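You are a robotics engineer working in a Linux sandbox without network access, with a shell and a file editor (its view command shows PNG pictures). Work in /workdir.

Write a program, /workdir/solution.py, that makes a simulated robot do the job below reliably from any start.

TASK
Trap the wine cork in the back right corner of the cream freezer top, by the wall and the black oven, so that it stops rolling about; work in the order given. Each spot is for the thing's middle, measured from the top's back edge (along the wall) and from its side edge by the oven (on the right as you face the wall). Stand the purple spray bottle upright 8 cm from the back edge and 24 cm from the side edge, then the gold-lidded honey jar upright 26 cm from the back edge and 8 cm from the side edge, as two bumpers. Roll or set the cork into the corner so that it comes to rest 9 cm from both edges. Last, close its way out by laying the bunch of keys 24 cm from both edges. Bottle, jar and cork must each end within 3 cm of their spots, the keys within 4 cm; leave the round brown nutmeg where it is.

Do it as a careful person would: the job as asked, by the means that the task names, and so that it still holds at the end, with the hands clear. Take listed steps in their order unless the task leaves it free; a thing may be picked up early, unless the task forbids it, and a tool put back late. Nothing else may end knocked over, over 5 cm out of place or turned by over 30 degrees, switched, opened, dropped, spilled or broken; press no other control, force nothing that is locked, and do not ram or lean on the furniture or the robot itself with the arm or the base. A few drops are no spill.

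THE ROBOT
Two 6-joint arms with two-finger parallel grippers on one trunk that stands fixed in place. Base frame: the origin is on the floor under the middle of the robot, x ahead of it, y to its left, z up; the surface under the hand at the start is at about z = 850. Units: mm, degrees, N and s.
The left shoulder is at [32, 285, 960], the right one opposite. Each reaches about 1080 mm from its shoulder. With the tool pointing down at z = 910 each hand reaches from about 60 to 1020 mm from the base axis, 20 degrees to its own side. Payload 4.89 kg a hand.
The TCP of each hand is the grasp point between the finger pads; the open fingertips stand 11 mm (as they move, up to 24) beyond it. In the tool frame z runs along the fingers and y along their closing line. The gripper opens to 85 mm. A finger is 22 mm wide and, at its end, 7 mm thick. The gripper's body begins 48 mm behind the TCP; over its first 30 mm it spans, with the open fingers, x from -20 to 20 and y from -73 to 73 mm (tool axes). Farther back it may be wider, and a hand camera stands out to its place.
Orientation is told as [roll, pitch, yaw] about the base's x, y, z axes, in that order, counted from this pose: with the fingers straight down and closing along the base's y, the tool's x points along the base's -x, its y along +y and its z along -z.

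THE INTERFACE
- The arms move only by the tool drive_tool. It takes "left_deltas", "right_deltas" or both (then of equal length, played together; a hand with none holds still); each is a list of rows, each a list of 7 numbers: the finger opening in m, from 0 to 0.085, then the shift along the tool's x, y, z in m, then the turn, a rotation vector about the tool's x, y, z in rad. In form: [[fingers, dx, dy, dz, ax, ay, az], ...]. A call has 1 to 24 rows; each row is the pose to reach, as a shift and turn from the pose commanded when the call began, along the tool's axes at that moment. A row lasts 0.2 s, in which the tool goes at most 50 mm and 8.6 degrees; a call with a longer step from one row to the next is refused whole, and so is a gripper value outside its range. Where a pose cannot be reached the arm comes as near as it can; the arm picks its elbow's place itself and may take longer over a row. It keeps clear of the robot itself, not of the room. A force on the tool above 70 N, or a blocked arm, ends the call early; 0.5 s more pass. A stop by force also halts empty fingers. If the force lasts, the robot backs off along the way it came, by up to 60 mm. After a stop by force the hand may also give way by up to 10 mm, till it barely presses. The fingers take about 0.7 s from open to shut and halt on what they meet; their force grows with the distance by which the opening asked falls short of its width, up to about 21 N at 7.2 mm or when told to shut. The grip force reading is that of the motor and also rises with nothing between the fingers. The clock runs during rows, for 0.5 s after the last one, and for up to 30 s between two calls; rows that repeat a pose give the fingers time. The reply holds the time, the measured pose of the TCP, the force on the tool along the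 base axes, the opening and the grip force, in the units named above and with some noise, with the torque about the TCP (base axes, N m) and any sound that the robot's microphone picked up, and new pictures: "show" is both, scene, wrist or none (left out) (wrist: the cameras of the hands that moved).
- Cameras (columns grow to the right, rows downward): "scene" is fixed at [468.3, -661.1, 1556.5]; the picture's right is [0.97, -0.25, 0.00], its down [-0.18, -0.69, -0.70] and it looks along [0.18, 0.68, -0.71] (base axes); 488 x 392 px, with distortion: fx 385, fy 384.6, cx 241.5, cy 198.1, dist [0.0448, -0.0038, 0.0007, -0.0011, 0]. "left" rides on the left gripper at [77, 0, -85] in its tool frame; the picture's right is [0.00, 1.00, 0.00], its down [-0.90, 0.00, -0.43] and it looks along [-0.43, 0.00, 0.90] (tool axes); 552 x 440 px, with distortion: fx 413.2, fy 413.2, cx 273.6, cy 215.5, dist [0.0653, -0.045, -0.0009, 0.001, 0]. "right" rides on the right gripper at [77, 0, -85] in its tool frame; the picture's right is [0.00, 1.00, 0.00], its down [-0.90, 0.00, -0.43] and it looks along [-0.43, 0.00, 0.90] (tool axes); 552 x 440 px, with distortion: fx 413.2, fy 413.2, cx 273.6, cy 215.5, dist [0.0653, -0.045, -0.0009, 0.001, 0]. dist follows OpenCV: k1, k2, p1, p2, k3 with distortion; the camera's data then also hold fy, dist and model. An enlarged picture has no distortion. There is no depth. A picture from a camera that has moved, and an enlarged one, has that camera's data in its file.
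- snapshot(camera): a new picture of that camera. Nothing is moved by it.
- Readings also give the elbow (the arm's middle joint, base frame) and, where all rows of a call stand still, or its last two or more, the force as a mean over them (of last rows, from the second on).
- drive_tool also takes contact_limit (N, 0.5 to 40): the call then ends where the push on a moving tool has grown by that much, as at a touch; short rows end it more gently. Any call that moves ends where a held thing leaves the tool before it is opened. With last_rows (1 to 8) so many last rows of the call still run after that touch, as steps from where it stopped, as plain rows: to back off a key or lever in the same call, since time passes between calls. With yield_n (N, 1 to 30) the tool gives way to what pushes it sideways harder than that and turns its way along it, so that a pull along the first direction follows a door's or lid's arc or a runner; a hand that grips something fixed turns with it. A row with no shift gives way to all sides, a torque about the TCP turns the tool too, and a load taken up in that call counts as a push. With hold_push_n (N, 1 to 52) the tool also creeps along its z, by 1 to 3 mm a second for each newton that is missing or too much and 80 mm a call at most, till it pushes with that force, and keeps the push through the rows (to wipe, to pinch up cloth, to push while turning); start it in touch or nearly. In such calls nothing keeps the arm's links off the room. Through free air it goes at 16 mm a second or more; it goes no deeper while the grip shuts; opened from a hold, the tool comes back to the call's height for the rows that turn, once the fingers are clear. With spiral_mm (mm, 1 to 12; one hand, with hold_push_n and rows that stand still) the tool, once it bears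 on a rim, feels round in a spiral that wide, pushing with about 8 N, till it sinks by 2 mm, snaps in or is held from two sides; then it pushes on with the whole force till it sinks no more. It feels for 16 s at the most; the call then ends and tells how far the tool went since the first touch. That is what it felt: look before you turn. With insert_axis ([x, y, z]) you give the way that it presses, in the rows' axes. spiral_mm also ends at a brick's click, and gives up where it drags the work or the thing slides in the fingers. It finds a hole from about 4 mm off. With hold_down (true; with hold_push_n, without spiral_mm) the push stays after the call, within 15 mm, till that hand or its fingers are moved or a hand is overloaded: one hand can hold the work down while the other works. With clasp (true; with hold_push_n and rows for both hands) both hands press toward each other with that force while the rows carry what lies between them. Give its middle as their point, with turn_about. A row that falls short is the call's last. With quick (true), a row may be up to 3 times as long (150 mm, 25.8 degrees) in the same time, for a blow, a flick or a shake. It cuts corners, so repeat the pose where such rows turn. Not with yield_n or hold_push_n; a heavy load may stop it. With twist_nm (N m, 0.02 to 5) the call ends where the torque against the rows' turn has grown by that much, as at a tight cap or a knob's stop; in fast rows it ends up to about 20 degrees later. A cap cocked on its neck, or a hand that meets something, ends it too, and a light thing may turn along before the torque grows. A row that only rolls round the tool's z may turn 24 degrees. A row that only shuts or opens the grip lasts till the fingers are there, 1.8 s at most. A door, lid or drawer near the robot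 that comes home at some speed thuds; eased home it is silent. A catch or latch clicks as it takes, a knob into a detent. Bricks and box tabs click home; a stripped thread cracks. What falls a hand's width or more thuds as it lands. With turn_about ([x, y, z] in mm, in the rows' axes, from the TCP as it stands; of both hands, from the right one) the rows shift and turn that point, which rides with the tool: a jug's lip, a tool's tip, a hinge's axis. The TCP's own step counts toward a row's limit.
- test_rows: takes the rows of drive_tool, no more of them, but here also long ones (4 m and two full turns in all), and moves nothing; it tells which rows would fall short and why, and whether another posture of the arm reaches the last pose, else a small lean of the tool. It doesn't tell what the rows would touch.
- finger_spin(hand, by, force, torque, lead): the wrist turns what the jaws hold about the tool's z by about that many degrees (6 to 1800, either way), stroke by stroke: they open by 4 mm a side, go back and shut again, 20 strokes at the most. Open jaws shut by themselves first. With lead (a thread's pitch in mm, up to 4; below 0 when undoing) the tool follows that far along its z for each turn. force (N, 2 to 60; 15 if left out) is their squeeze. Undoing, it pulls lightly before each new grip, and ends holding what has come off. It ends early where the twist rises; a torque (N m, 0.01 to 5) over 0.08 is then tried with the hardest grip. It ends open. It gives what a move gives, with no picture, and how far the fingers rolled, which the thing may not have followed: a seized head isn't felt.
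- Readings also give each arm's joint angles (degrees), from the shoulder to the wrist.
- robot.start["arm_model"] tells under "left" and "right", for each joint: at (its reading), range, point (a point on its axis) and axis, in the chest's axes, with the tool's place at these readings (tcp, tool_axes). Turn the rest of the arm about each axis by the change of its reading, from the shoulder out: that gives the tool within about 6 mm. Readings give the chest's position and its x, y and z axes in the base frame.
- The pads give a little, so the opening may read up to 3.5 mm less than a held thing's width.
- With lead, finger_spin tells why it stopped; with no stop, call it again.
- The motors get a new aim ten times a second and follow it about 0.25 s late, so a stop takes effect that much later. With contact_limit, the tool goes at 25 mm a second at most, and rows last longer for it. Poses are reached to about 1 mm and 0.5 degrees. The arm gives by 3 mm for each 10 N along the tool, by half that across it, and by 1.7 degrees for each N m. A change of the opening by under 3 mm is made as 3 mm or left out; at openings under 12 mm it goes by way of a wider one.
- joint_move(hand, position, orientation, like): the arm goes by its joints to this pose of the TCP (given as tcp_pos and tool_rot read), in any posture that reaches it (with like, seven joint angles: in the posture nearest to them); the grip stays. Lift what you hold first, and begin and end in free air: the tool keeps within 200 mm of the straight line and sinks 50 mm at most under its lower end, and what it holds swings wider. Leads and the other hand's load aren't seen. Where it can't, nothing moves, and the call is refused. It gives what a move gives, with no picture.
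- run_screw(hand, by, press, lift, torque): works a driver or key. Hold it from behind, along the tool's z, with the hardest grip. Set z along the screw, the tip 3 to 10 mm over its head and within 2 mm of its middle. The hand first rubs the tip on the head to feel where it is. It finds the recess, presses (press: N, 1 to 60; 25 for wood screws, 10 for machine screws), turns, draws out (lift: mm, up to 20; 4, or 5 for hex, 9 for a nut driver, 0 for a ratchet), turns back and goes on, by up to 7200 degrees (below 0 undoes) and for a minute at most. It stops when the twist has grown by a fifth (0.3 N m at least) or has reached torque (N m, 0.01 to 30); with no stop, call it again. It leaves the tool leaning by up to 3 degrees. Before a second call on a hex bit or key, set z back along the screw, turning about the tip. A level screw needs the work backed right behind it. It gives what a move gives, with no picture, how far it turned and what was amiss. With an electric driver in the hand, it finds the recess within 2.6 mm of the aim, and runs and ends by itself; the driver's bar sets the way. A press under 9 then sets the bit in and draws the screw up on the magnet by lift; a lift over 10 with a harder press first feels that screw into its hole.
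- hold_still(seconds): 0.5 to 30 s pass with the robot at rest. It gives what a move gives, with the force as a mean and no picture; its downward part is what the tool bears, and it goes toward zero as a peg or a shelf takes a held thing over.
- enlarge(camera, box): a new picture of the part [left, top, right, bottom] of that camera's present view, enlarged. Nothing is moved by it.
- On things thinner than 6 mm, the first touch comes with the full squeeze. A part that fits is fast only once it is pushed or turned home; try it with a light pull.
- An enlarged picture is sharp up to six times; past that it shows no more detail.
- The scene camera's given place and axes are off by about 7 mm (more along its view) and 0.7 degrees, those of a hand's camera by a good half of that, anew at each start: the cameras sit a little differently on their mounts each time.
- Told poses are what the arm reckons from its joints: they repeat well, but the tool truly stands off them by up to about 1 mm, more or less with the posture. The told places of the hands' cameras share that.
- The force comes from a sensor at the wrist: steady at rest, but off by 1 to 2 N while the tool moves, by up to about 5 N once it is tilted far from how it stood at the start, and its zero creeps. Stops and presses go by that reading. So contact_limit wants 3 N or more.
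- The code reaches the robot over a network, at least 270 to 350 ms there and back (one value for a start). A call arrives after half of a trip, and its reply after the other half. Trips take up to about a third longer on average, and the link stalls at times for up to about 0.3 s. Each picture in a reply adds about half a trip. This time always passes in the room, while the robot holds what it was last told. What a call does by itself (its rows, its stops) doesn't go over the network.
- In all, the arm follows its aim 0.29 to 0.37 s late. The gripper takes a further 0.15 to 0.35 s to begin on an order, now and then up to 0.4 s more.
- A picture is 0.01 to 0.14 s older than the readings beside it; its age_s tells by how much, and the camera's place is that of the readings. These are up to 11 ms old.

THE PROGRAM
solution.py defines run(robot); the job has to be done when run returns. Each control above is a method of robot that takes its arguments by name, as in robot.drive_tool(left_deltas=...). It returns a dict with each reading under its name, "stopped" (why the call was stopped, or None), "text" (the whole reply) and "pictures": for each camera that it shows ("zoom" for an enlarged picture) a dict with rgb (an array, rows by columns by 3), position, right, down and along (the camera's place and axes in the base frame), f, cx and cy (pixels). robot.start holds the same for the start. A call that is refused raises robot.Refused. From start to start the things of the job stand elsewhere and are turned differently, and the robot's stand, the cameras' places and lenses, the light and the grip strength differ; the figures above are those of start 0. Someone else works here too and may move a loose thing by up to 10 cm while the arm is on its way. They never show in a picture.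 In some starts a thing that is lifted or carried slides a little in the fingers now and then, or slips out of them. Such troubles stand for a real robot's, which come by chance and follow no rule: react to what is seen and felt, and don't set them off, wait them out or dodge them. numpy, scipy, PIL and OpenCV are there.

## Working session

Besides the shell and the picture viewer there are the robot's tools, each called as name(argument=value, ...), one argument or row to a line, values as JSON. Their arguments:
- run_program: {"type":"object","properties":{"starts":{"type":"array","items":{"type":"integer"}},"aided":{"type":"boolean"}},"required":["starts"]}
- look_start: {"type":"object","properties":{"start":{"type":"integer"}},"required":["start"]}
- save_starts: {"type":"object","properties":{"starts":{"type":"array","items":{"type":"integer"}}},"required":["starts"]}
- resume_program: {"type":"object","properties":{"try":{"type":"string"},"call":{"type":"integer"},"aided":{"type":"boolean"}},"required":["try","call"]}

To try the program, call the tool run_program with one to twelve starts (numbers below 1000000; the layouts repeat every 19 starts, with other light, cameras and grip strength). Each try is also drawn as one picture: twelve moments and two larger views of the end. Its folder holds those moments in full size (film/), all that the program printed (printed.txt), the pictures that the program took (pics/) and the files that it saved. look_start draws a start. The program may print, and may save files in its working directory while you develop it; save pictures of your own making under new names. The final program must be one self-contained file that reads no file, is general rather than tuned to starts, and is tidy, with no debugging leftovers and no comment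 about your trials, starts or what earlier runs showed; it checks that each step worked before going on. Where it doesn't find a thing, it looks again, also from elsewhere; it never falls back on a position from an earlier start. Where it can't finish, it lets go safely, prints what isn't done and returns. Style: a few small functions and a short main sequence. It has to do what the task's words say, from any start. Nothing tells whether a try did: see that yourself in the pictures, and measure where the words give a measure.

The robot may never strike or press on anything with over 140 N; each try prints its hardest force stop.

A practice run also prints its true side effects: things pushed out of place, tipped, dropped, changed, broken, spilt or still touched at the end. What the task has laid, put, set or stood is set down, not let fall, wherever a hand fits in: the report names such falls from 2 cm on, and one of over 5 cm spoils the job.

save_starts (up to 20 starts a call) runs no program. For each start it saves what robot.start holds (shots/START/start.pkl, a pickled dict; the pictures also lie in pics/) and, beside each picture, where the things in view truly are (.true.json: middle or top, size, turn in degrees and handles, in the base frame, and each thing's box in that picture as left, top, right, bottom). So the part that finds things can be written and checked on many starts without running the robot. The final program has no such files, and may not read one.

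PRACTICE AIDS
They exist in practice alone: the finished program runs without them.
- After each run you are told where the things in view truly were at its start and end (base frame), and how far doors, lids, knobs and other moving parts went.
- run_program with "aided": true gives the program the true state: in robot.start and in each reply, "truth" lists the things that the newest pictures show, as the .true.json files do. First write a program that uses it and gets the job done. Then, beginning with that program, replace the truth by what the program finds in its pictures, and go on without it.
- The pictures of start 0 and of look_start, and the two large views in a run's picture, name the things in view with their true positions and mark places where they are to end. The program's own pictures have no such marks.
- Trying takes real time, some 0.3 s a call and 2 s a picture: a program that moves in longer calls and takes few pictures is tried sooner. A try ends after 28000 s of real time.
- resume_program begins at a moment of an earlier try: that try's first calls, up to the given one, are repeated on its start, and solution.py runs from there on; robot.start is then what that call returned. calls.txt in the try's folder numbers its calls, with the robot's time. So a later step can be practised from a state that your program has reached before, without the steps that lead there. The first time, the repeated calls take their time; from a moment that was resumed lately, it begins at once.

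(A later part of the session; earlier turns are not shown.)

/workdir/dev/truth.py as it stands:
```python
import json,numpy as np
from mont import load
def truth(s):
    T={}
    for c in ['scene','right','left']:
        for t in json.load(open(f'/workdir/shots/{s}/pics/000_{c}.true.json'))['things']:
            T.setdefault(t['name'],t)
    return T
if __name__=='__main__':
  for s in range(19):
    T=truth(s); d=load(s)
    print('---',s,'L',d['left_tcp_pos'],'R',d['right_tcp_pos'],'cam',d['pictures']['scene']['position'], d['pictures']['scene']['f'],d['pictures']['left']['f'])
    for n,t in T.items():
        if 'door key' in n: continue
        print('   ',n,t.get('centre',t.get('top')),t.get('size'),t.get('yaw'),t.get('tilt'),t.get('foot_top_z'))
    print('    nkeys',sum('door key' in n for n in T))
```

```bash
cd /workdir/dev; ls; cat build.sh; cat trough.py; cat p1a_view.py
```

```text
a.png
aided_main.py
aided_solution.py
b.png
base.py
build.sh
final_v1.py
final_v2.py
full.py
geo.py
m0.png
m12.png
m16.png
m4.png
m8.png
mm.png
mock.py
mont.py
p0_head.py
p1a_view.py
p1b_things.py
p2_arm.py
p3_plan.py
p4_main.py
rv.py
rv2.py
sheet.png
sheet.py
shots.py
tback.py
tbundle.py
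tbundle2.py
tcal.py
tcol.py
tdisp.py
tedge.py
tfeat.py
tfind.py
tfind2.py
tmos.py
tplan.py
trect.py
treplay.py
treplay2.py
trough.py
truth.py
tshow.py
tslip.py
tstat.py
ttop.py
cd /workdir/dev
cat p0_head.py p1a_view.py p1b_things.py p2_arm.py p3_plan.py p4_main.py > full.py
if [ "$1" = final ]; then grep -v '# DEV$' full.py > ../solution.py; else cp full.py ../solution.py; fi
python -m py_compile ../solution.py && wc -l ../solution.py
import sys,os,types
from truth import *
from multiprocessing import Pool
exec(open('full.py').read())
log=lambda *a:None
def one(s):
    T=truth(s % 19); robot=types.SimpleNamespace(start=load(s))
    true=Top(Top(np.array(T['freezer top']['top'][:2])+[406.3,18],45.).to_base([-11,4]),45.)
    arms=[Arm(robot,'left'),Arm(robot,'right')]
    views=[View(robot.start['pictures'][a.side],a) for a in arms]
    ends=np.array([v.arm.pose[:2] for v in views])
    between=ends.mean(0)+[100,0]+260*np.sqrt(np.linspace(0,1,25))[:,None,None]*heading(range(0,360,6))
    cs=[(commonest(c[m]),int(m.sum())) for c,m in (v.sample(between) for v in views)]
    real=[np.median(v.top_colours(true),0) for v in views]
    r=rough_top(views); t,sup=fit_top(views,r,22)
    return s,r.corner-true.corner,r.yaw-45,t.corner-true.corner,t.yaw-45,[norm((c-q)/[0.3,0.12,0.14]) for (c,_),q in zip(cs,real)],[n for _,n in cs],ends,real
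if __name__=='__main__':
    S=sorted(map(int,os.listdir('/workdir/shots')))
    R=Pool(8).map(one,S)
    for s,rc,ry,tc,ty,ce,n,ends,real in sorted(R,key=lambda r:-norm(r[3]))[:10]: print(s,'rough',np.round(rc),ry,'fit',np.round(tc),round(ty,1),'cream err',np.round(ce,1),n,np.round(ends).tolist())
    print(len(R),'min seen',min(min(r[6]) for r in R),'cream err top',sorted([(round(max(r[5]),1),r[0]) for r in R])[::-1][:8])
    A=np.array([r[8] for r in R]); print('true cream range',A.min((0,1)),A.max((0,1)),'L-R diff',np.abs(A[:,0]-A[:,1]).max(0))
    print('odd cream',[(r[0],np.round(r[8],2).tolist()) for r in R if np.min(np.array(r[8])[:,1])<-0.1])
    E=np.array([r[7] for r in R]); print('hands',E.min(0),E.max(0))
# ---------------------------------------------------------------- seeing the top

def on_top(xy, height=0.0):
    """Points at a height over the top."""
    xy = np.asarray(xy, float)
    return np.concatenate([xy, np.full(xy.shape[:-1] + (1,), TOP_Z + height)], -1)


def box(xs, ys, zs):
    return np.array(list(product(xs, ys, zs)), float)


class View:
    """A picture of a hand's camera, with colours as logarithms: brightness, redness, blueness."""

    def __init__(self, picture, arm):
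        self.arm = arm
        self.lens = np.array([[picture["f"], 0, picture["cx"]], [0, picture["fy"], picture["cy"]], [0, 0, 1]])
        self.dist = np.array(picture["dist"], float)
        self.position = np.array(picture["position"], float)
        self.axes = np.array([picture["right"], picture["down"], picture["along"]], float)
        r, g, b = np.log(cv2.GaussianBlur(picture["rgb"].astype(np.float32), (0, 0), 0.8) + 4).transpose(2, 0, 1)
        self.colour = np.dstack([g, r - g, b - g])
        self.clear = np.ones(g.shape, bool)
        half, tip = arm.width / 2, finger_tip(arm.width)
        for side in (-1, 1):
            finger = np.vstack([box((-15, 15), (side * (half - 4), side * (half + 17)), (tip + 4, -25)),
                                box((-24, 24), (side * (half - 8), side * 76), (tip - 38, -40))])
            self.clear &= ~self.outline(arm.pose[:3] + finger @ arm.axes, np.zeros(6))

    def camera(self, error=None):
        """The camera's place and axes, allowing for how it sits on its mount."""
        error = self.arm.mount_error if error is None else error
        return self.position + error[:3] @ self.axes, cv2.Rodrigues(np.radians(error[3:]))[0] @ self.axes

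    def project(self, points, error=None):
        position, axes = self.camera(error)
        local = (points - position) @ axes.T
        flat = local[..., :2] / np.maximum(local[..., 2:], 5)
        square = np.minimum((flat ** 2).sum(-1, keepdims=True), 0.8)
        k1, k2, p1, p2, k3 = self.dist
        radial, skew = square * (k1 + square * (k2 + square * k3)), (flat @ [p2, p1])[..., None].clip(-0.01, 0.01)
        flat = flat * (1 + radial + 2 * skew) + square * [p2, p1]
        return flat * self.lens.diagonal()[:2] + self.lens[:2, 2]

    def locate(self, pixels, height=0.0, error=None):
        """Where the pixels' rays meet the level plane at a height over the top."""
        position, axes = self.camera(error)
        flat = cv2.undistortPoints(np.reshape(pixels, (-1, 1, 2)).astype(float), self.lens, self.dist)[:, 0]
        rays = flat @ axes[:2] + axes[2]
        return (position + rays * (TOP_Z + height - position[2]) / rays[:, 2:])[:, :2]

    def hull(self, points, error=None):
        """The corners of the points' convex hull, in sixteenths of a pixel."""
        return cv2.convexHull(np.int32(16 * self.project(points, error)))

    def outline(self, points, error=None):
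        """The pixels inside the convex hull of the points."""
        return cv2.fillConvexPoly(np.zeros(self.clear.shape, np.uint8), self.hull(points, error), 1, shift=4) > 0

    def lookup(self, image, points):
        """The image's values at points, and zero where these are out of view."""
        pixels = np.array(self.project(points), np.float32, ndmin=3)
        return cv2.remap(np.float32(image), pixels, None, cv2.INTER_LINEAR)

    def sample(self, xy):
        """The colours at a grid of points on the top, and which of them are in view."""
        return self.lookup(self.colour, on_top(xy)), self.lookup(self.clear, on_top(xy)) > 0.99

    def over(self, top):
        """The pixels that show the top or what lies on it."""
        rows, columns = np.mgrid[:self.clear.shape[0]:4, :self.clear.shape[1]:4] + 1.5
        inset = top.inset(self.locate(np.dstack([columns, rows]), 5)).reshape(rows.shape)
        return cv2.resize(inset, self.clear.shape[::-1]) > 2

    def top_colours(self, top):
        colour, seen = self.sample(top.grid(5, 6))
        return colour[seen]

    def is_cream(self, colours):
        return norm((colours - self.arm.cream) / [1, 0.15, 0.25]) < 1

    def tint(self, top):
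        """The colours against that of the bare top in this picture; its redness is taken from nearby."""
        colours = self.top_colours(top)
        bare = colours[self.is_cream(colours)]
        tint = self.colour - (np.median(bare, 0) if len(bare) > 20 else self.arm.cream)
        bare = np.float32(self.is_cream(self.colour) & self.clear & self.over(top))
        for window in ((401, 401), (151, 151)):
            tint[..., 1] -= cv2.blur(tint[..., 1] * bare, window) / (cv2.blur(bare, window) + 0.02)
            bare *= tint[..., 1] < 0.06
        return tint


def unlikeness(colours, colour):
    """Below 1 for what may well be the same surface in one picture."""
    return norm((colours - colour) / [0.3, 0.12, 0.14])


def commonest(colours):
    """The colour that most of these are like."""
    alike = unlikeness(colours[:, None], colours) < 1
    return np.median(colours[alike[alike.sum(1).argmax()]], 0)


def rough_top(views):
    """Lay a rectangle of the top's size over what has the commonest colour in front of the robot."""
    ahead = np.mean([view.arm.pose[:2] for view in views], 0) + [100, 0]
    disc = ahead + 260 * np.sqrt(np.linspace(0, 1, 25))[:, None, None] * heading(range(0, 360, 6))
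    creams = [commonest(colour[seen]) for colour, seen in (view.sample(disc) for view in views)]
    steps, best = np.arange(-600, 600, 5.0), (-np.inf, None)
    for yaw in np.arange(15, 76, 2.5):
        frame = Top(ahead, yaw)
        grid, votes = frame.to_base(np.stack(np.meshgrid(steps, steps, indexing="ij"), -1)), 0
        for view, cream in zip(views, creams):
            colour, seen = view.sample(grid)
            votes += seen * np.clip(1.5 - unlikeness(colour, cream), -1, 1)
        score = cv2.blur(votes, tuple(np.int32(TOP_SIZE[::-1] / 5)), borderType=cv2.BORDER_CONSTANT)
        if score.max() > best[0]:
            middle = steps[list(np.unravel_index(score.argmax(), score.shape))]
            best = (score.max(), Top(frame.to_base(middle + TOP_SIZE / 2), yaw))
    return best[1]


def edge_pixels(view, top, reach):
    """Pixels on the back, right and left edge: the first sharp change of colour on the way out."""
    found, across = [], np.arange(-reach, reach, 0.5)
    along_back, along_side = np.arange(20 - TOP_SIZE[1], -15, 3.0), np.arange(60 - TOP_SIZE[0], -15, 3.0)
    strips = [np.stack(np.meshgrid(across, along_back), -1), np.stack(np.meshgrid(across, along_side)[::-1], -1),
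              np.stack(np.meshgrid(-top.width - across, along_side)[::-1], -1)]
    for strip in map(top.to_base, strips):
        colour, seen = view.sample(strip)
        slope = norm(np.gradient(cv2.GaussianBlur(colour, (0, 0), 1.5), axis=1) * [1, 2, 2])
        peak = (slope > np.maximum(0.008, 0.4 * slope.max(1, keepdims=True))) & (slope > np.roll(slope, -1, 1))
        first = peak.argmax(1)
        rows = np.flatnonzero(seen.all(1) & (first > 2) & (first < len(across) - 3))[::3]
        found.append(view.project(on_top(strip[rows, first[rows]])))
    return found


def fit_top(views, top, reach):
    """Fit the top's corner and how each camera sits on its mount to the edges in all pictures.

    Returns the top, and how many points agree with the less well seen of the corner's two edges.
    """
    arms = list(dict.fromkeys(view.arm for view in views))
    edges = [(view, edge, pixels) for view in views
             for edge, pixels in enumerate(edge_pixels(view, top, reach)) if len(pixels)]
    prior = np.concatenate([top.corner, [top.yaw, TOP_SIZE[1]], np.zeros(6 * len(arms))])
    spread = [50, 50, 10, 4] + [3, 3, 3, 0.3, 0.3, 0.3] * len(arms)

    def gaps(x):
        guess, errors = Top(x[:2], x[2]), dict(zip(arms, x[4:].reshape(-1, 6)))
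        return [guess.to_top(view.locate(pixels, 0, errors[view.arm]))[:, min(edge, 1)] + (edge == 2) * x[3]
                for view, edge, pixels in edges]

    def misfit(x):
        softened = [0.5 * gap / (1 + (gap / (0.15 * reach)) ** 2) ** 0.35 for gap in gaps(x)]
        return np.concatenate([*softened, (x - prior) / spread])

    x = least_squares(misfit, np.concatenate([prior[:4], *(arm.mount_error for arm in arms)]), x_scale="jac").x
    for arm, error in zip(arms, x[4:].reshape(-1, 6)):
        arm.mount_error = error
    support = np.zeros(3)
    for (_, edge, _), gap in zip(edges, gaps(x)):
        support[edge] += (np.abs(gap) < 2).sum()
    log('fit_top', reach, np.round(x, 1), 'support', support)  # DEV
    return Top(x[:2], x[2], x[3]), support[:2].min()
```

```bash
cd /workdir/dev; sh build.sh; time python3 trough.py
```

```text
968 ../solution.py
383 rough [-7. -9.] 0.0 fit [-11. -12.] -0.5 cream err [0.  0.1] [554, 522] [[532.0, 176.0], [562.0, -290.0]]
100 rough [-11.   2.] 0.0 fit [-0. 16.] 1.1 cream err [0.  0.1] [709, 728] [[533.0, 173.0], [533.0, -174.0]]
410 rough [-8.  3.] 0.0 fit [-1. 15.] 0.3 cream err [0.1 0. ] [565, 669] [[499.0, 255.0], [510.0, -232.0]]
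127 rough [-1. 13.] 0.0 fit [-3. 14.] 0.3 cream err [0.1 0.3] [352, 330] [[554.0, 240.0], [666.0, -309.0]]
14 rough [-6. -0.] 0.0 fit [-1. 14.] 0.3 cream err [0.1 0.2] [553, 602] [[539.0, 153.0], [538.0, -298.0]]
377 rough [-7.  6.] 0.0 fit [-4. 13.] 0.4 cream err [0.1 0.1] [405, 453] [[539.0, 265.0], [529.0, -278.0]]
315 rough [-15.   8.] 0.0 fit [-13.   5.] 0.1 cream err [0. 0.] [745, 567] [[488.0, 276.0], [534.0, -172.0]]
115 rough [-6. -6.] 0.0 fit [-10.  -9.] -0.5 cream err [0.1 0.1] [462, 416] [[537.0, 162.0], [666.0, -319.0]]
2 rough [-7. -9.] 0.0 fit [ -7. -10.] -0.2 cream err [0.1 0.1] [744, 809] [[536.0, 160.0], [504.0, -246.0]]
394 rough [-3. -7.] 0.0 fit [ -4. -12.] -1.2 cream err [0.1 0.2] [635, 650] [[549.0, 108.0], [548.0, -282.0]]
179 min seen 2 cream err top [(np.float64(0.7), 126), (np.float64(0.5), 108), (np.float64(0.5), 13), (np.float64(0.4), 335), (np.float64(0.4), 318), (np.float64(0.4), 133), (np.float64(0.4), 129), (np.float64(0.3), 415)]
true cream range [nan nan nan] [nan nan nan] L-R diff [nan nan nan]
odd cream [(2, [[4.909999847412109, -0.009999999776482582, -0.1899999976158142], [4.869999885559082, -0.5899999737739563, 0.11999999731779099]]), (138, [[5.170000076293945, -0.33000001311302185, -0.03999999910593033], [4.980000019073486, 0.05999999865889549, -0.27000001072883606]]), (328, [[5.03000020980835, -0.15000000596046448, -0.07000000029802322], [5.03000020980835, 0.019999999552965164, -0.18000000715255737]])]
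hands [[ 455.5   87.6]
 [ 380.6 -622.3]] [[ 669.9  341.7]
 [ 666.9 -159.3]]
numpy/_core/fromnumeric.py:3860: RuntimeWarning: Mean of empty slice.
  return _methods._mean(a, axis=axis, dtype=dtype,
numpy/_core/_methods.py:136: RuntimeWarning: invalid value encountered in divide
  ret = um.true_divide(
numpy/_core/fromnumeric.py:3860: RuntimeWarning: Mean of empty slice.
  return _methods._mean(a, axis=axis, dtype=dtype,
numpy/_core/_methods.py:136: RuntimeWarning: invalid value encountered in divide
  ret = um.true_divide(

real	0m53.057s
user	1m42.550s
sys	0m1.449s
```

```bash
cd /workdir/dev; cat p0_head.py p1b_things.py
```

```text
"""Trap the cork in the back right corner of the freezer top with a bottle, a jar and keys.

Lengths are in mm, angles in degrees. A tool pose is [x, y, z, yaw, tilt]: the closing line of
the fingers is always level, and the tilt is a turn about it. A thing's place is [x, y, yaw].
"""
from collections.abc import Sequence
from dataclasses import dataclass
from itertools import product, takewhile

import cv2
import numpy as np
from scipy.optimize import least_squares, minimize
from scipy.sparse.csgraph import dijkstra
from scipy.spatial.transform import Rotation

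TOP_Z = 850.0
TOP_SIZE = np.array([570.0, 554.0])     # depth and width of the freezer top
WALL_GAP = 46.0                         # from the top's back edge to the wall
OVEN = (-470.0, 52.0, 1230.0)           # its front, near side and height, from the top's corner
OPEN = 85.0
CARRY_HEIGHT = 28.0
STAND_OFF = 90.0
MOST_MOVES = 25
EDGE_MARGIN = 6.0                       # the top reaches about so far beyond its visible back edge
CAMERA_AT = np.array([77.0, 0.0, -85.0])
CAMERA_ALONG = np.array([-0.43, 0.0, 0.903])

# Spots: distance from the back edge, distance from the side edge, tolerance.
SPOTS = {"bottle": (80, 240, 30), "jar": (260, 80, 30), "cork": (90, 90, 30), "keys": (240, 240, 40)}
# Upright cylinders (radius, height) that enclose the things.
BULK = {"bottle": (42, 187), "jar": (37, 100), "cork": (23, 21), "keys": (75, 12), "nutmeg": (13, 17)}
TALL = ("bottle", "jar")
# Poses of the right hand over the top's middle that show all its edges; the left hand mirrors them.
SURVEY = [(-120, -40, 1290, 0, -15), (-100, -60, 1230, -90, -10), (-60, 20, 1220, 100, -10),
          (-90, 0, 1200, 165, -15), (110, -20, 1100, 10, 0)]
np.set_printoptions(suppress=True, linewidth=200)  # DEV
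SHOTS = []  # DEV
def log(*a):  # DEV
    print(*a, file=open('log.txt', 'a'))  # DEV


class Trouble(Exception):
    """A step did not work as planned."""


class Impasse(Exception):
    """The job cannot be finished."""


def heading(yaw):
    yaw = np.radians(yaw)
    return np.stack([np.cos(yaw), np.sin(yaw)], -1)


def wrap(angle, period=360.0):
    return (angle + period / 2) % period - period / 2


def norm(v):
    return np.linalg.norm(v, axis=-1)


def tool_axes(poses):
    """The tool's x, y and z axes, as matrix rows, at each pose."""
    yaw, tilt = np.radians(poses[..., 3]), np.radians(poses[..., 4])
    c, s, ct, st = np.cos(yaw), np.sin(yaw), np.cos(tilt), np.sin(tilt)
    rows = [[-c * ct, -s * ct, -st], [-s, c, 0 * c], [c * st, s * st, -ct]]
    return np.stack([np.stack(row, -1) for row in rows], -2)


def backed_off(poses, distance):
    """The poses drawn back along the fingers."""
    poses = np.array(poses, float)
    poses[..., :3] -= distance * tool_axes(poses)[..., 2, :]
    return poses


def raised(pose, height):
    return pose + np.array([0, 0, height, 0, 0])


def finger_tip(opening):
    """How far the fingertips stand beyond the TCP."""
    return np.sqrt(57.0 ** 2 - (opening / 2 - 5) ** 2) - 33


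@dataclass
class Top:
    """The freezer top: its back right corner, the direction toward the wall and its width."""
    corner: np.ndarray
    yaw: float
    width: float = TOP_SIZE[1]

    def axes(self):
        return heading([self.yaw, self.yaw - 90])

    def to_base(self, uv):
        return self.corner + np.asarray(uv) @ self.axes()

    def to_top(self, xy):
        return (xy - self.corner) @ self.axes().T

    def grid(self, border, step):
        """Rows of points over the top."""
        u, v = (np.linspace(border - size, -border, int((size - 2 * border) / step) + 1) for size in TOP_SIZE)
        return self.to_base(np.dstack(np.meshgrid(u, v)))

    def inset(self, xy):
        """How far inside the edges a point lies."""
        return (TOP_SIZE / 2 - np.abs(self.to_top(xy) + TOP_SIZE / 2)).min(-1)


# ---------------------------------------------------------------- seeing the things

def column(*rings, x=0.0, y=0.0):
    """Points on level rings, each given as (height, radius)."""
    return np.array([[*([x, y] + radius * heading(a)), z] for z, radius in rings for a in range(0, 360, 20)])


# The convex parts of each thing in its own frame, with their colours; later parts hide earlier ones.
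PARTS = {
    "bottle": [("purple", column((2, 33), (10, 35), (76, 35), (125, 14))),
               ("white", column((125, 14), (142, 14), (165, 10))),
               ("white", box((33, 41), (-4, 4), (123, 163))),
               ("white", box((33, 41), (-7, 7), (166, 182))),
               ("white", np.vstack([box((-27, 33), (-11, 11), (161, 172)), box((-4, 33), (-10, 10), (186,))]))],
    "jar": [(None, column((0, 37), (75, 37), (86, 31))), ("gold", column((86, 30.5), (100, 30.5)))],
    "keys": [(None, np.array([[-76, 18, 0], [-76, -24, 0], [-38, -66, 0], [20, -64, 0], [-8, 68, 0], [-38, 63, 0]])),
             ("black", box((7, 56), (-13.5, 13.5), (0, 12))),
             ("black", column((8, 10.5), x=-16, y=23)), ("black", column((9, 10.5), x=-32, y=-1)),
             ("blue", column((11, 10.5), x=-9, y=-22))],
    "cork": [("brown", column((-21, 10.5), (21, 10.5), x=10.5)[:, ::-1])],
    "nutmeg": [("brown", column((1, 5), (4, 9.5), (8.5, 11), (13, 9.5), (16, 5)))],
}
ROUND = ("jar", "nutmeg")
LEAST_GRADE = {"bottle": 0.15, "jar": 0.4, "keys": 0.45, "cork": 0.5, "nutmeg": 0.35}
# Conditions on brightness, redness and blueness against the top's own: 1 is well met, -1 is not at all.
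COLOURS = {
    "purple": lambda v, r, b: [(r + b - 0.25) / 0.08, (r + 0.04) / 0.04, (v + 0.95) / 0.15],
    "white": lambda v, r, b: [np.maximum(0.6 * v + b - 0.12, 0) / 0.15, (0.3 - r - b) / 0.08, (v + 0.4) / 0.15],
    "gold": lambda v, r, b: [(-0.31 - b) / 0.1, (v + 0.65) / 0.15],
    "black": lambda v, r, b: [(-0.7 - v) / 0.2, (-0.04 - 0.25 * v - r) / 0.05, (0.6 + r - b) / 0.1],
    "blue": lambda v, r, b: [(b - r - 0.42) / 0.12],
    "brown": lambda v, r, b: [(r - 0.08 * v - 0.098) / 0.035, (0.1 - b) / 0.05, (b + 0.75) / 0.1, -v / 0.1],
    None: lambda v, r, b: [0 * v],
}


def placed(points, place):
    """Points of a thing's own frame in the base frame."""
    return on_top(place[:2] + points[:, :2] @ heading([place[2], place[2] + 90])) + points * [0, 0, 1]


@dataclass
class Sighting:
    place: np.ndarray
    fit: float      # of the colours to the shape: 1 at best
    share: float    # of the thing that is in view

    def grade(self):
        return self.fit - (1 - self.share)


class Finder:
    """Lays the shape of one thing over the colours of a view."""

    def __init__(self, view, name, top, places):
        self.view, self.name, self.top = view, name, top
        self.colours, self.shapes = zip(*PARTS[name])
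        self.main = next(i for i, colour in enumerate(self.colours) if colour)
        self.clear = view.clear.copy()
        for other in takewhile(name.__ne__, PARTS):
            for _, points in PARTS[other] if other in places else []:
                self.clear &= ~view.outline(placed(points, places[other]))
        tint = view.tint(top).transpose(2, 0, 1)
        counted = self.clear & (view.over(top) | (name in TALL))
        votes = {colour: np.min(COLOURS[colour](*tint), 0).clip(-1, 1) * counted for colour in {None, *self.colours}}
        self.votes = np.array([votes[colour] for colour in (None, *self.colours)])

    def paint(self, place):
        """For each pixel, the number of the part that shows there, from 1."""
        parts = np.zeros(self.clear.shape, np.uint8)
        for number, points in enumerate(self.shapes, 1):
            cv2.fillConvexPoly(parts, self.view.hull(placed(points, place)), number, shift=4)
        return parts

    def score(self, place):
        parts = self.paint(place).ravel()
        pixels = np.flatnonzero(parts)
        return self.votes.reshape(len(self.votes), -1)[parts[pixels], pixels].sum()

    def refine(self, place, turn=10.0):
        """The best place near a guess; with no turn, the yaw is kept."""
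        simplex = place + np.vstack([[-2, -2, 0], np.diag([4, 4, turn])])
        options = {"initial_simplex": simplex, "xatol": 0.3, "fatol": np.inf, "maxfev": 200}
        return minimize(lambda p: -self.score(p), place, method="Nelder-Mead", options=options).x

    def judge(self, place):
        """Weigh the right colours inside the shape against the main colour just outside it."""
        parts = self.paint(place)
        inside = np.array([False, *map(bool, self.colours)])[parts] & self.clear
        near = cv2.distanceTransform(np.uint8(parts != self.main + 1), cv2.DIST_L2, 3) < 0.15 * np.sqrt(inside.sum())
        rim = self.votes[self.main + 1][near & (parts == 0)].clip(0)
        fit = self.score(place) / (inside.sum() + 20) - 1.5 * rim.sum() / (len(rim) + 20)
        corners = [placed(points * [1.2, 1.2, 1], place) for colour, points in PARTS[self.name] if colour]
        shares = [self.view.lookup(self.clear, points).mean() for points in corners]
        return Sighting(place, fit, (shares[0] + np.mean(shares)) / 2)

    def sightings(self):
        """Places on the top that fit the largest patches of the thing's main colour."""
        patches = cv2.morphologyEx(np.uint8(self.votes[self.main + 1] > 0), cv2.MORPH_OPEN, np.ones((7, 7)))
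        _, _, stats, middles = cv2.connectedComponentsWithStats(patches)
        centre, reach = self.shapes[self.main].mean(0), BULK[self.name][0] / 3
        spots = [self.view.locate(middles[i], centre[2])[0] for i in 1 + np.argsort(-stats[1:, 4])]
        shifts = [np.zeros(2), *reach * heading(range(0, 360, 45)) * [1.2, 1.6]]
        yaws = [0] if self.name in ROUND else range(0, 360, 20)
        for spot in [spot for spot in spots if self.top.inset(spot) > -20][:3]:
            guesses = [np.array([*spot + (shift - centre[:2]) @ heading([yaw, yaw + 90]), yaw])
                       for yaw, shift in product(yaws, shifts)]
            place = max(map(self.refine, sorted(guesses, key=self.score)[-3:]), key=self.score)
            if self.top.inset(place[:2]) > 0:
                yield self.judge(place)
```

```bash
cd /workdir/dev; cat p2_arm.py p3_plan.py
```

```text
# ---------------------------------------------------------------- the arms

def hand_balls(opening):
    """Balls (x, y, z, radius in the tool frame) that enclose the fingers, and the rest of the hand."""
    tip, half = finger_tip(opening), opening / 2
    fingers = [(x, s * (half + 6.5), tip - z, 6.5) for x, s, z in product((-5, 5), (-1, 1), (5, 15, 25, 35))]
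    body = [(0, s * y, z, 17) for s in (-1, 1) for y, z in ((half + 16, tip - 48), (56, -70), (55, -90))]
    body += [(0, y, -72, 24) for y in (-25, 0, 25)] + [(0, 0, z, 42) for z in (-120, -155, -190, -225, -262)]
    body += [(81, 0, -102, 22), (55, 0, -118, 10), (-42, 0, -107, 26)]
    return np.array(fingers), np.array(body)


class Arm:
    """One arm: its reach and shape, and its moves."""

    def __init__(self, robot, side):
        self.robot, self.side, self.opening = robot, side, OPEN
        self.mirror = 1 if side == "right" else -1
        self.mount_error, self.cream = np.zeros(6), None
        model = robot.start["arm_model"][side]
        joints, across, tcp = np.array(model["point"]), np.array(model["axis"][1]), np.array(model["tcp"])
        self.base = joints[0] + robot.start["chest position"]
        self.upper, self.fore = (norm(np.cross(joints[a] - joints[b], across)) for a, b in ((3, 1), (4, 3)))
        self.offset = (tcp - joints[0]) @ across
        self.wrist = norm(np.cross(tcp - joints[5], model["tool_axes"][2]))
        self.length = (tcp - joints[5]) @ model["tool_axes"][2]
        self.home = np.array([420, -330 * self.mirror, 1210, 0, 0], float)
        self.pose = np.zeros(5)
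        self.read(robot.start)

    def read(self, reply):
        turn = Rotation.from_euler("xyz", reply[self.side + "_tool_rot"], degrees=True)
        self.axes = (turn.as_matrix() * [-1, 1, -1]).T
        yaw = np.degrees(np.arctan2(-self.axes[1, 0], self.axes[1, 1]))
        tilt = -np.degrees(np.arcsin(self.axes[0, 2]))
        self.pose = np.array([*reply[self.side + "_tcp_pos"], self.pose[3] + wrap(yaw - self.pose[3]), tilt])
        self.width, self.force = reply[self.side + "_grip_width"], reply[self.side + "_wrist_force"]
        self.holding = reply[self.side + "_finger_force"] > 5 and self.width > 8

    def view(self):
        reply = self.robot.snapshot(camera=self.side)  # DEV
        SHOTS.append(dict(side=self.side, opening=self.width, pose=self.pose, pic=reply['pictures'][self.side], truth=reply.get('truth'), mount=self.mount_error, cream=self.cream))  # DEV
        log('view', len(SHOTS) - 1, self.side)  # DEV
        return View(reply["pictures"][self.side], self)  # DEV
        return View(self.robot.snapshot(camera=self.side)["pictures"][self.side], self)

    def links(self, poses):
        """Whether each pose is reached with room to spare, and points along the forearm and wrist."""
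        x, y, z = np.moveaxis(tool_axes(poses), -2, 0)
        centre = poses[:, :3] - self.length * z
        flat = (centre - self.base)[:, :2]
        swing = np.arctan2(flat[:, 1], flat[:, 0]) - np.arcsin(np.clip(self.offset / norm(flat), -1, 1))
        out = np.stack([np.cos(swing), np.sin(swing), 0 * swing], -1)
        across = np.cross([0, 0, 1], out)
        link = np.cross(z, across)
        square = norm(link)
        link /= square[:, None]
        knuckle = centre - self.wrist * link
        far, high = ((knuckle - self.base) * out).sum(-1), knuckle[:, 2] - self.base[2]
        span = np.hypot(far, high)
        bend = np.clip((self.upper ** 2 + span ** 2 - self.fore ** 2) / (2 * self.upper * span), -1, 1)
        rise = (np.arctan2(high, far) + np.arccos(bend))[:, None]
        elbow = self.base + self.upper * (np.cos(rise) * out + np.sin(rise) * [0, 0, 1])
        end = knuckle - self.offset * across
        roll = np.degrees(np.arctan2((link * y).sum(-1), -(link * x).sum(-1)))
        ok = (span < self.upper + self.fore - 8) & (far > 200) & (square > 0.5) & ((link * out).sum(-1) > 0.3)
        ok &= (np.abs(roll) < 168) & (np.abs(np.degrees(swing) - poses[:, 3] - roll) < 90)
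        points = [elbow + t * (end - elbow) for t in (0.3, 0.5, 0.65, 0.8, 0.9)]
        points += [end + t * (knuckle - end) for t in (-0.1, 0.15, 0.4, 0.7)]
        points += [knuckle + t * (centre - knuckle) for t in (-0.1, 0.3, 0.7, 1.1)]
        return ok, np.stack(points, 1)

    def drive(self, way, step=40.0, **options):
        """Go through the poses, easing in and out; returns why it was stopped, or None."""
        way = np.array([self.pose, *way])
        legs = np.diff(way, axis=0)
        rows = np.maximum(norm(legs[:, :3]) / step, norm(legs[:, 3:]) / min(7.0, step / 4))
        marks = np.concatenate([[0], np.cumsum(rows + 1e-6)])
        count = int(np.ceil(marks[-1]))
        times = np.cumsum([0.3, 0.7] + [1.0] * (count - 1) + [0.7, 0.3] if step > 10 else [1.0] * count)
        poses = np.stack([np.interp(times / times[-1] * marks[-1], marks, c) for c in way.T], -1)
        for chunk in np.array_split(poses, -(-len(poses) // 24)):
            shifts = (chunk[:, :3] - self.pose[:3]) @ self.axes.T / 1000
            turns = Rotation.from_matrix(self.axes @ tool_axes(chunk).transpose(0, 2, 1)).as_rotvec()
            stopped = self.send(np.hstack([shifts, turns]), **options)
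            if stopped:
                return stopped
            if norm(self.pose[:3] - chunk[-1, :3]) > 10 or norm(self.pose[3:] - chunk[-1, 3:]) > 4:
                return "fell short"
        return None

    def send(self, deltas, **options):
        rows = [[self.opening / 1000, *map(float, row)] for row in deltas]
        reply = self.robot.drive_tool(**{self.side + "_deltas": rows}, **options)
        self.read(reply)
        log(self.side, len(rows), np.round(self.pose, 1), 'w', self.width, 'ff', reply[self.side + '_finger_force'], 'F', reply[self.side + '_wrist_force'], 'T', reply[self.side + '_torque'], 'stop', reply['stopped'], 't', reply['time'])  # DEV
        return reply["stopped"]

    def go(self, way, step=40.0, **options):
        stopped = self.drive(way, step, **options)
        if stopped:
            raise Trouble(f"the {self.side} arm stopped: {stopped}")

    def grip(self, opening):
        self.opening = opening
        self.send(np.zeros((3, 6)))

    def weigh(self):
        """The downward force on the hand at rest."""
        self.send(np.zeros((4, 6)))
        return -self.force[2]


# ---------------------------------------------------------------- planning

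class Room:
    """What one arm has to keep clear of, with a given opening and perhaps a load in its fingers.

    A tall thing that has not been found is taken to stand anywhere on the top.
    """

    def __init__(self, world, arm, opening=OPEN, without=None, load=()):
        self.top, self.arm = world.top, arm
        self.things = [(place[:2], *BULK[name]) for name, place in world.places.items() if name != without]
        self.things += [(self.top.to_base(-TOP_SIZE / 2), norm(TOP_SIZE) / 2, BULK[name][1])
                        for name in TALL if name not in world.places]
        self.other = next(a for a in world.arms if a is not arm).home
        fingers, body = hand_balls(opening)
        self.balls = np.vstack([fingers, np.reshape(load, (-1, 4)), body])
        self.low = len(self.balls) - len(body)

    def clearance(self, poses):
        """The least gap to anything at each pose; far below zero where the arm does not reach."""
        ok, links = self.arm.links(poses)
        points = poses[ok, None, :3] + self.balls[:, :3] @ tool_axes(poses[ok])
        points = np.concatenate([points, links[ok]], 1)
        radii = np.concatenate([self.balls[:, 3], np.full(links.shape[1], 44.0)])
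        x, y, z = np.moveaxis(points, -1, 0)
        u, v = np.moveaxis(self.top.to_top(points[..., :2]), -1, 0)
        gap = np.minimum(WALL_GAP - u, norm(np.maximum(np.stack([OVEN[0] - u, OVEN[1] - v, z - OVEN[2]], -1), 0)))
        gap[:, self.low:] = np.minimum(gap, z - TOP_Z)[:, self.low:]
        gap = np.minimum(gap, np.hypot(np.maximum(np.hypot(x - self.other[0], y - self.other[1]) - 130, 0),
                                       np.maximum(self.other[2] - 40 - z, 0)))
        for (cx, cy), radius, height in self.things:
            gap = np.minimum(gap, np.hypot(np.maximum(np.hypot(x - cx, y - cy) - radius, 0),
                                           np.maximum(z - TOP_Z - height, 0)))
        result = np.full(len(poses), -1000.0)
        result[ok] = (gap - radii).min(1, initial=1000.0)
        return result

    def approach_clearance(self, poses):
        """The least gap on the way in along the fingers and straight up to the carrying height."""
        gap = self.clearance(poses)
        for along in [backed_off(poses, STAND_OFF * t) for t in (1, 0.66, 0.33)] + [raised(poses, CARRY_HEIGHT)]:
            free = gap > 0
            gap[free] = np.minimum(gap[free], self.clearance(along[free]))
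        return gap

    def route(self, start, end, vias, margin):
        """The shortest way over some of the via poses that keeps the margin, or None."""
        weights = np.array([1, 1, 1, 1.5, 3])
        nodes = np.vstack([start, end, vias[self.clearance(vias) > margin][:80]])
        own = np.clip(self.clearance(nodes) - 2, -10, margin)
        cost = norm((nodes[:, None] - nodes) * weights) + 60
        checked = set()
        while True:
            length, before = dijkstra(cost, indices=1, return_predecessors=True)
            if np.isinf(length[0]):
                return None
            path = [0]
            while path[-1] != 1:
                path.append(before[path[-1]])
            for a, b in zip(path, path[1:]):
                if (a, b) not in checked:
                    checked.add((a, b))
                    line = np.linspace(nodes[a], nodes[b], int(cost[a, b] / 12))[1:-1]
                    ends = [own[n] + 0.15 * norm((line - nodes[n]) * weights) for n in (a, b)]
                    if (self.clearance(line) < np.minimum(np.minimum(*ends), margin)).any():
                        cost[a, b] = cost[b, a] = np.inf
                        break
            else:
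                return nodes[path[1:]]

    def free_route(self, end):
        """A way for the empty hand."""
        start, rng = self.arm.pose, np.random.default_rng(0)
        vias = start + rng.random((600, 1)) * (end - start) + rng.uniform(-1, 1, (600, 5)) * [200, 200, 0, 30, 25]
        vias[:, 2] = rng.uniform(TOP_Z + 120, TOP_Z + 420, len(vias))
        for margin in (45, 25, 10):
            way = self.route(start, end, vias, margin)
            if way is not None:
                return way
        raise Trouble(f"no free way for the {self.arm.side} arm")

    def carry_route(self, start, end, height):
        """A way for a load at a height over the top, round the other things, or None."""
        start, end, rng = raised(start, height), raised(end, height), np.random.default_rng(0)
        vias = start + rng.random((1500, 1)) * (end - start)
        vias[:, :2] = self.top.to_base(rng.uniform(70 - TOP_SIZE, [-50, -50], (len(vias), 2)))
        vias[:, 3] += rng.uniform(-50, 50, len(vias))
        for margin in (25, 12):
            way = self.route(start, end, vias, margin)
            if way is not None:
                return np.vstack([start, way])
        return None


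@dataclass
class Grip:
    """A way to take a thing."""
    yaws: Sequence      # of the tool, from the thing's own yaw
    tilts: Sequence
    point: tuple        # where the thing is held: ahead of its middle, and above the top
    pad: tuple          # where that point lies in the tool frame
    width: float
    opening: float
    weight: float = 0.0             # in N, where it is enough to be felt
    penalty: float = 0.0
    roll_penalty: float = np.inf    # for putting the thing down turned about the closing line

    def poses(self, middle, yaws, tilts, turn):
        """Tool poses for the thing with its middle there and its own yaw at tool yaw + turn."""
        poses = np.array([[0, 0, TOP_Z + self.point[1], yaw, tilt] for yaw, tilt in product(yaws, tilts)], float)
        poses[:, :2] = middle + self.point[0] * heading(poses[:, 3] + turn)
        axes = tool_axes(poses)
        poses[:, :3] -= self.pad @ axes
        lowest = poses[:, 2] + finger_tip(self.width) * axes[:, 2, 2] - 11 * np.abs(axes[:, 0, 2])
        poses[:, 2] += np.maximum(TOP_Z + 2 - lowest, 0)
        return poses


ANY_TILT, SLIGHT_TILT = range(-55, 56, 5), range(-15, 16, 5)
SKEWS = (0, -15, 15, -30, 30)       # a light thing turns into line as the fingers close
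GRIPS = {
    "bottle": [Grip([skew, skew + 180], ANY_TILT, (0, 170), (0, 0, 0), 22, OPEN if skew else 70,
                    weight=3.2, penalty=3 * abs(skew)) for skew in SKEWS],
    "jar": [Grip(range(0, 360, 15), SLIGHT_TILT, (0, 62), (0, 0, 0), 72, OPEN, weight=6.0)],
    "cork": [Grip([-90, 90], ANY_TILT, (0, 10.5), (3, 0, 13.5), 42, 66, roll_penalty=50),
             *(Grip([skew, skew + 180], ANY_TILT, (0, 10.5), (0, 0, 15), 21, 44 + abs(skew) / 2,
                    penalty=60 + 3 * abs(skew)) for skew in SKEWS)],
    "keys": [Grip([0, 180], SLIGHT_TILT, (31, 6), (0, 0, 19.5), 28, 52)],
}


@dataclass
class Plan:
    name: str
    arm: Arm
    grip: Grip
    pick: np.ndarray
    carry: np.ndarray
    put: np.ndarray


def load_balls(name, place, pose):
    """Balls, in the tool frame, that enclose a thing held at that pose."""
    radius, height = BULK[name]
    if name == "keys":
        balls = [[*(place[:2] + (radius - 18) * heading(a)), TOP_Z + 12, 18] for a in range(0, 360, 30)]
    else:
        balls = [[*place[:2], TOP_Z + z, radius + 2] for z in np.arange(10, height - 5, 25)]
    balls = np.array(balls)
    balls[:, :3] = (balls[:, :3] - pose[:3]) @ tool_axes(pose).T
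    return balls


def awkwardness(poses, gap):
    """A cost for leaning, for a far turn of the wrist and for little room."""
    return np.abs(poses[:, 4]) + 0.1 * np.abs(poses[:, 3]) + 3 * np.maximum(30 - gap, 0)


def workable(room, poses):
    """Those of the poses that the hand can get in and out of, with their costs."""
    gap = room.approach_clearance(poses)
    return poses[gap > 5], awkwardness(poses, gap)[gap > 5]


def pairings(world, arm, name, grip, goal):
    """(cost, pick pose, put pose) for the ways of moving a thing with this arm and grip.

    A thing that is held off its middle is planned for each way round in the fingers.
    """
    place, room = world.places[name], Room(world, arm, grip.opening, name)
    turns = [-offset for offset in grip.yaws] if grip.point[0] else [0]
    for turn in turns:
        offsets = [-turn] if grip.point[0] else grip.yaws
        yaws = [wrap(place[2] + offset) + lap for offset in offsets for lap in (-360, 0, 360)]
        picks, pick_cost = workable(room, grip.poses(place[:2], yaws, grip.tilts, turn))
        puts, put_cost = workable(room, grip.poses(goal, range(-195, 196, 10), grip.tilts, turn))
        for earlier in world.picks:     # a second go at a thing prefers another pose
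            pick_cost += 20 * (norm((picks - earlier) * [1, 1, 0, 0.7, 2]) < 15)
        for pick, cost in zip(picks, pick_cost):
            costs = cost + put_cost + 0.15 * norm(puts[:, 3:] - pick[3:]) + grip.penalty
            costs[puts[:, 4] != pick[4]] += grip.roll_penalty
            yield from ((costs[i], pick, puts[i]) for i in np.argsort(costs)[:4] if costs[i] < np.inf)


def plan_move(world, name, goal):
    """The handiest way to bring a thing to the goal, carrying it low; None if there is none."""
    options = [(cost, arm, grip, pick, put) for arm in world.arms for grip in GRIPS[name]
               for cost, pick, put in pairings(world, arm, name, grip, goal)]
    options.sort(key=lambda option: option[0])
    for cost, arm, grip, pick, put in options[:4] + options[4::max(1, len(options) // 8)]:
        room = Room(world, arm, grip.width, name, load_balls(name, world.places[name], pick))
        carry = room.carry_route(pick, put, CARRY_HEIGHT)
        if carry is not None:
            log('plan', name, arm.side, 'cost', round(cost), 'grip', GRIPS[name].index(grip), np.round(pick), np.round(put), 'vias', len(carry) - 2, 'of', len(options))  # DEV
            return Plan(name, arm, grip, pick, carry, put)
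    return None


def free_spots(world, name):
    """Places where a thing is in nobody's way, the roomiest first."""
    spots = world.top.grid(BULK[name][0] + 30, 50).reshape(-1, 2)
    taken = [(other, place[:2]) for other, place in world.places.items()]
    taken += [(other, world.spot(other)) for other in SPOTS]
    room = np.min([norm(spots - xy) - BULK[other][0] for other, xy in taken], 0)
    return spots[np.argsort(-room)][:4]


def viewpoints(world, arm, target):
    """Poses from which this arm's camera looks at the target, with costs: the straighter down the better."""
    poses = np.array([[*target, yaw, tilt] for yaw in range(-195, 196, 15) for tilt in range(-50, 21, 5)], float)
    for nearer in (0, 30, 60):
        distance = max(TOP_Z + 320 - target[2], 230) - nearer
        lookouts, axes = poses.copy(), tool_axes(poses)
        lookouts[:, :3] -= (CAMERA_AT + distance * CAMERA_ALONG) @ axes
        slant = np.degrees(np.arccos(np.clip(-(CAMERA_ALONG @ axes)[:, 2], -1, 1)))
        effort = 0.02 * norm(lookouts - arm.pose) + 0.06 * np.abs(poses[:, 3] - arm.pose[3])
        cost = slant + 0.2 * nearer + 0.1 * np.abs(poses[:, 4]) + effort
        free = Room(world, arm).clearance(lookouts) > 35
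        yield from ((c, arm, pose) for c, pose in zip(cost[free], lookouts[free]))
```

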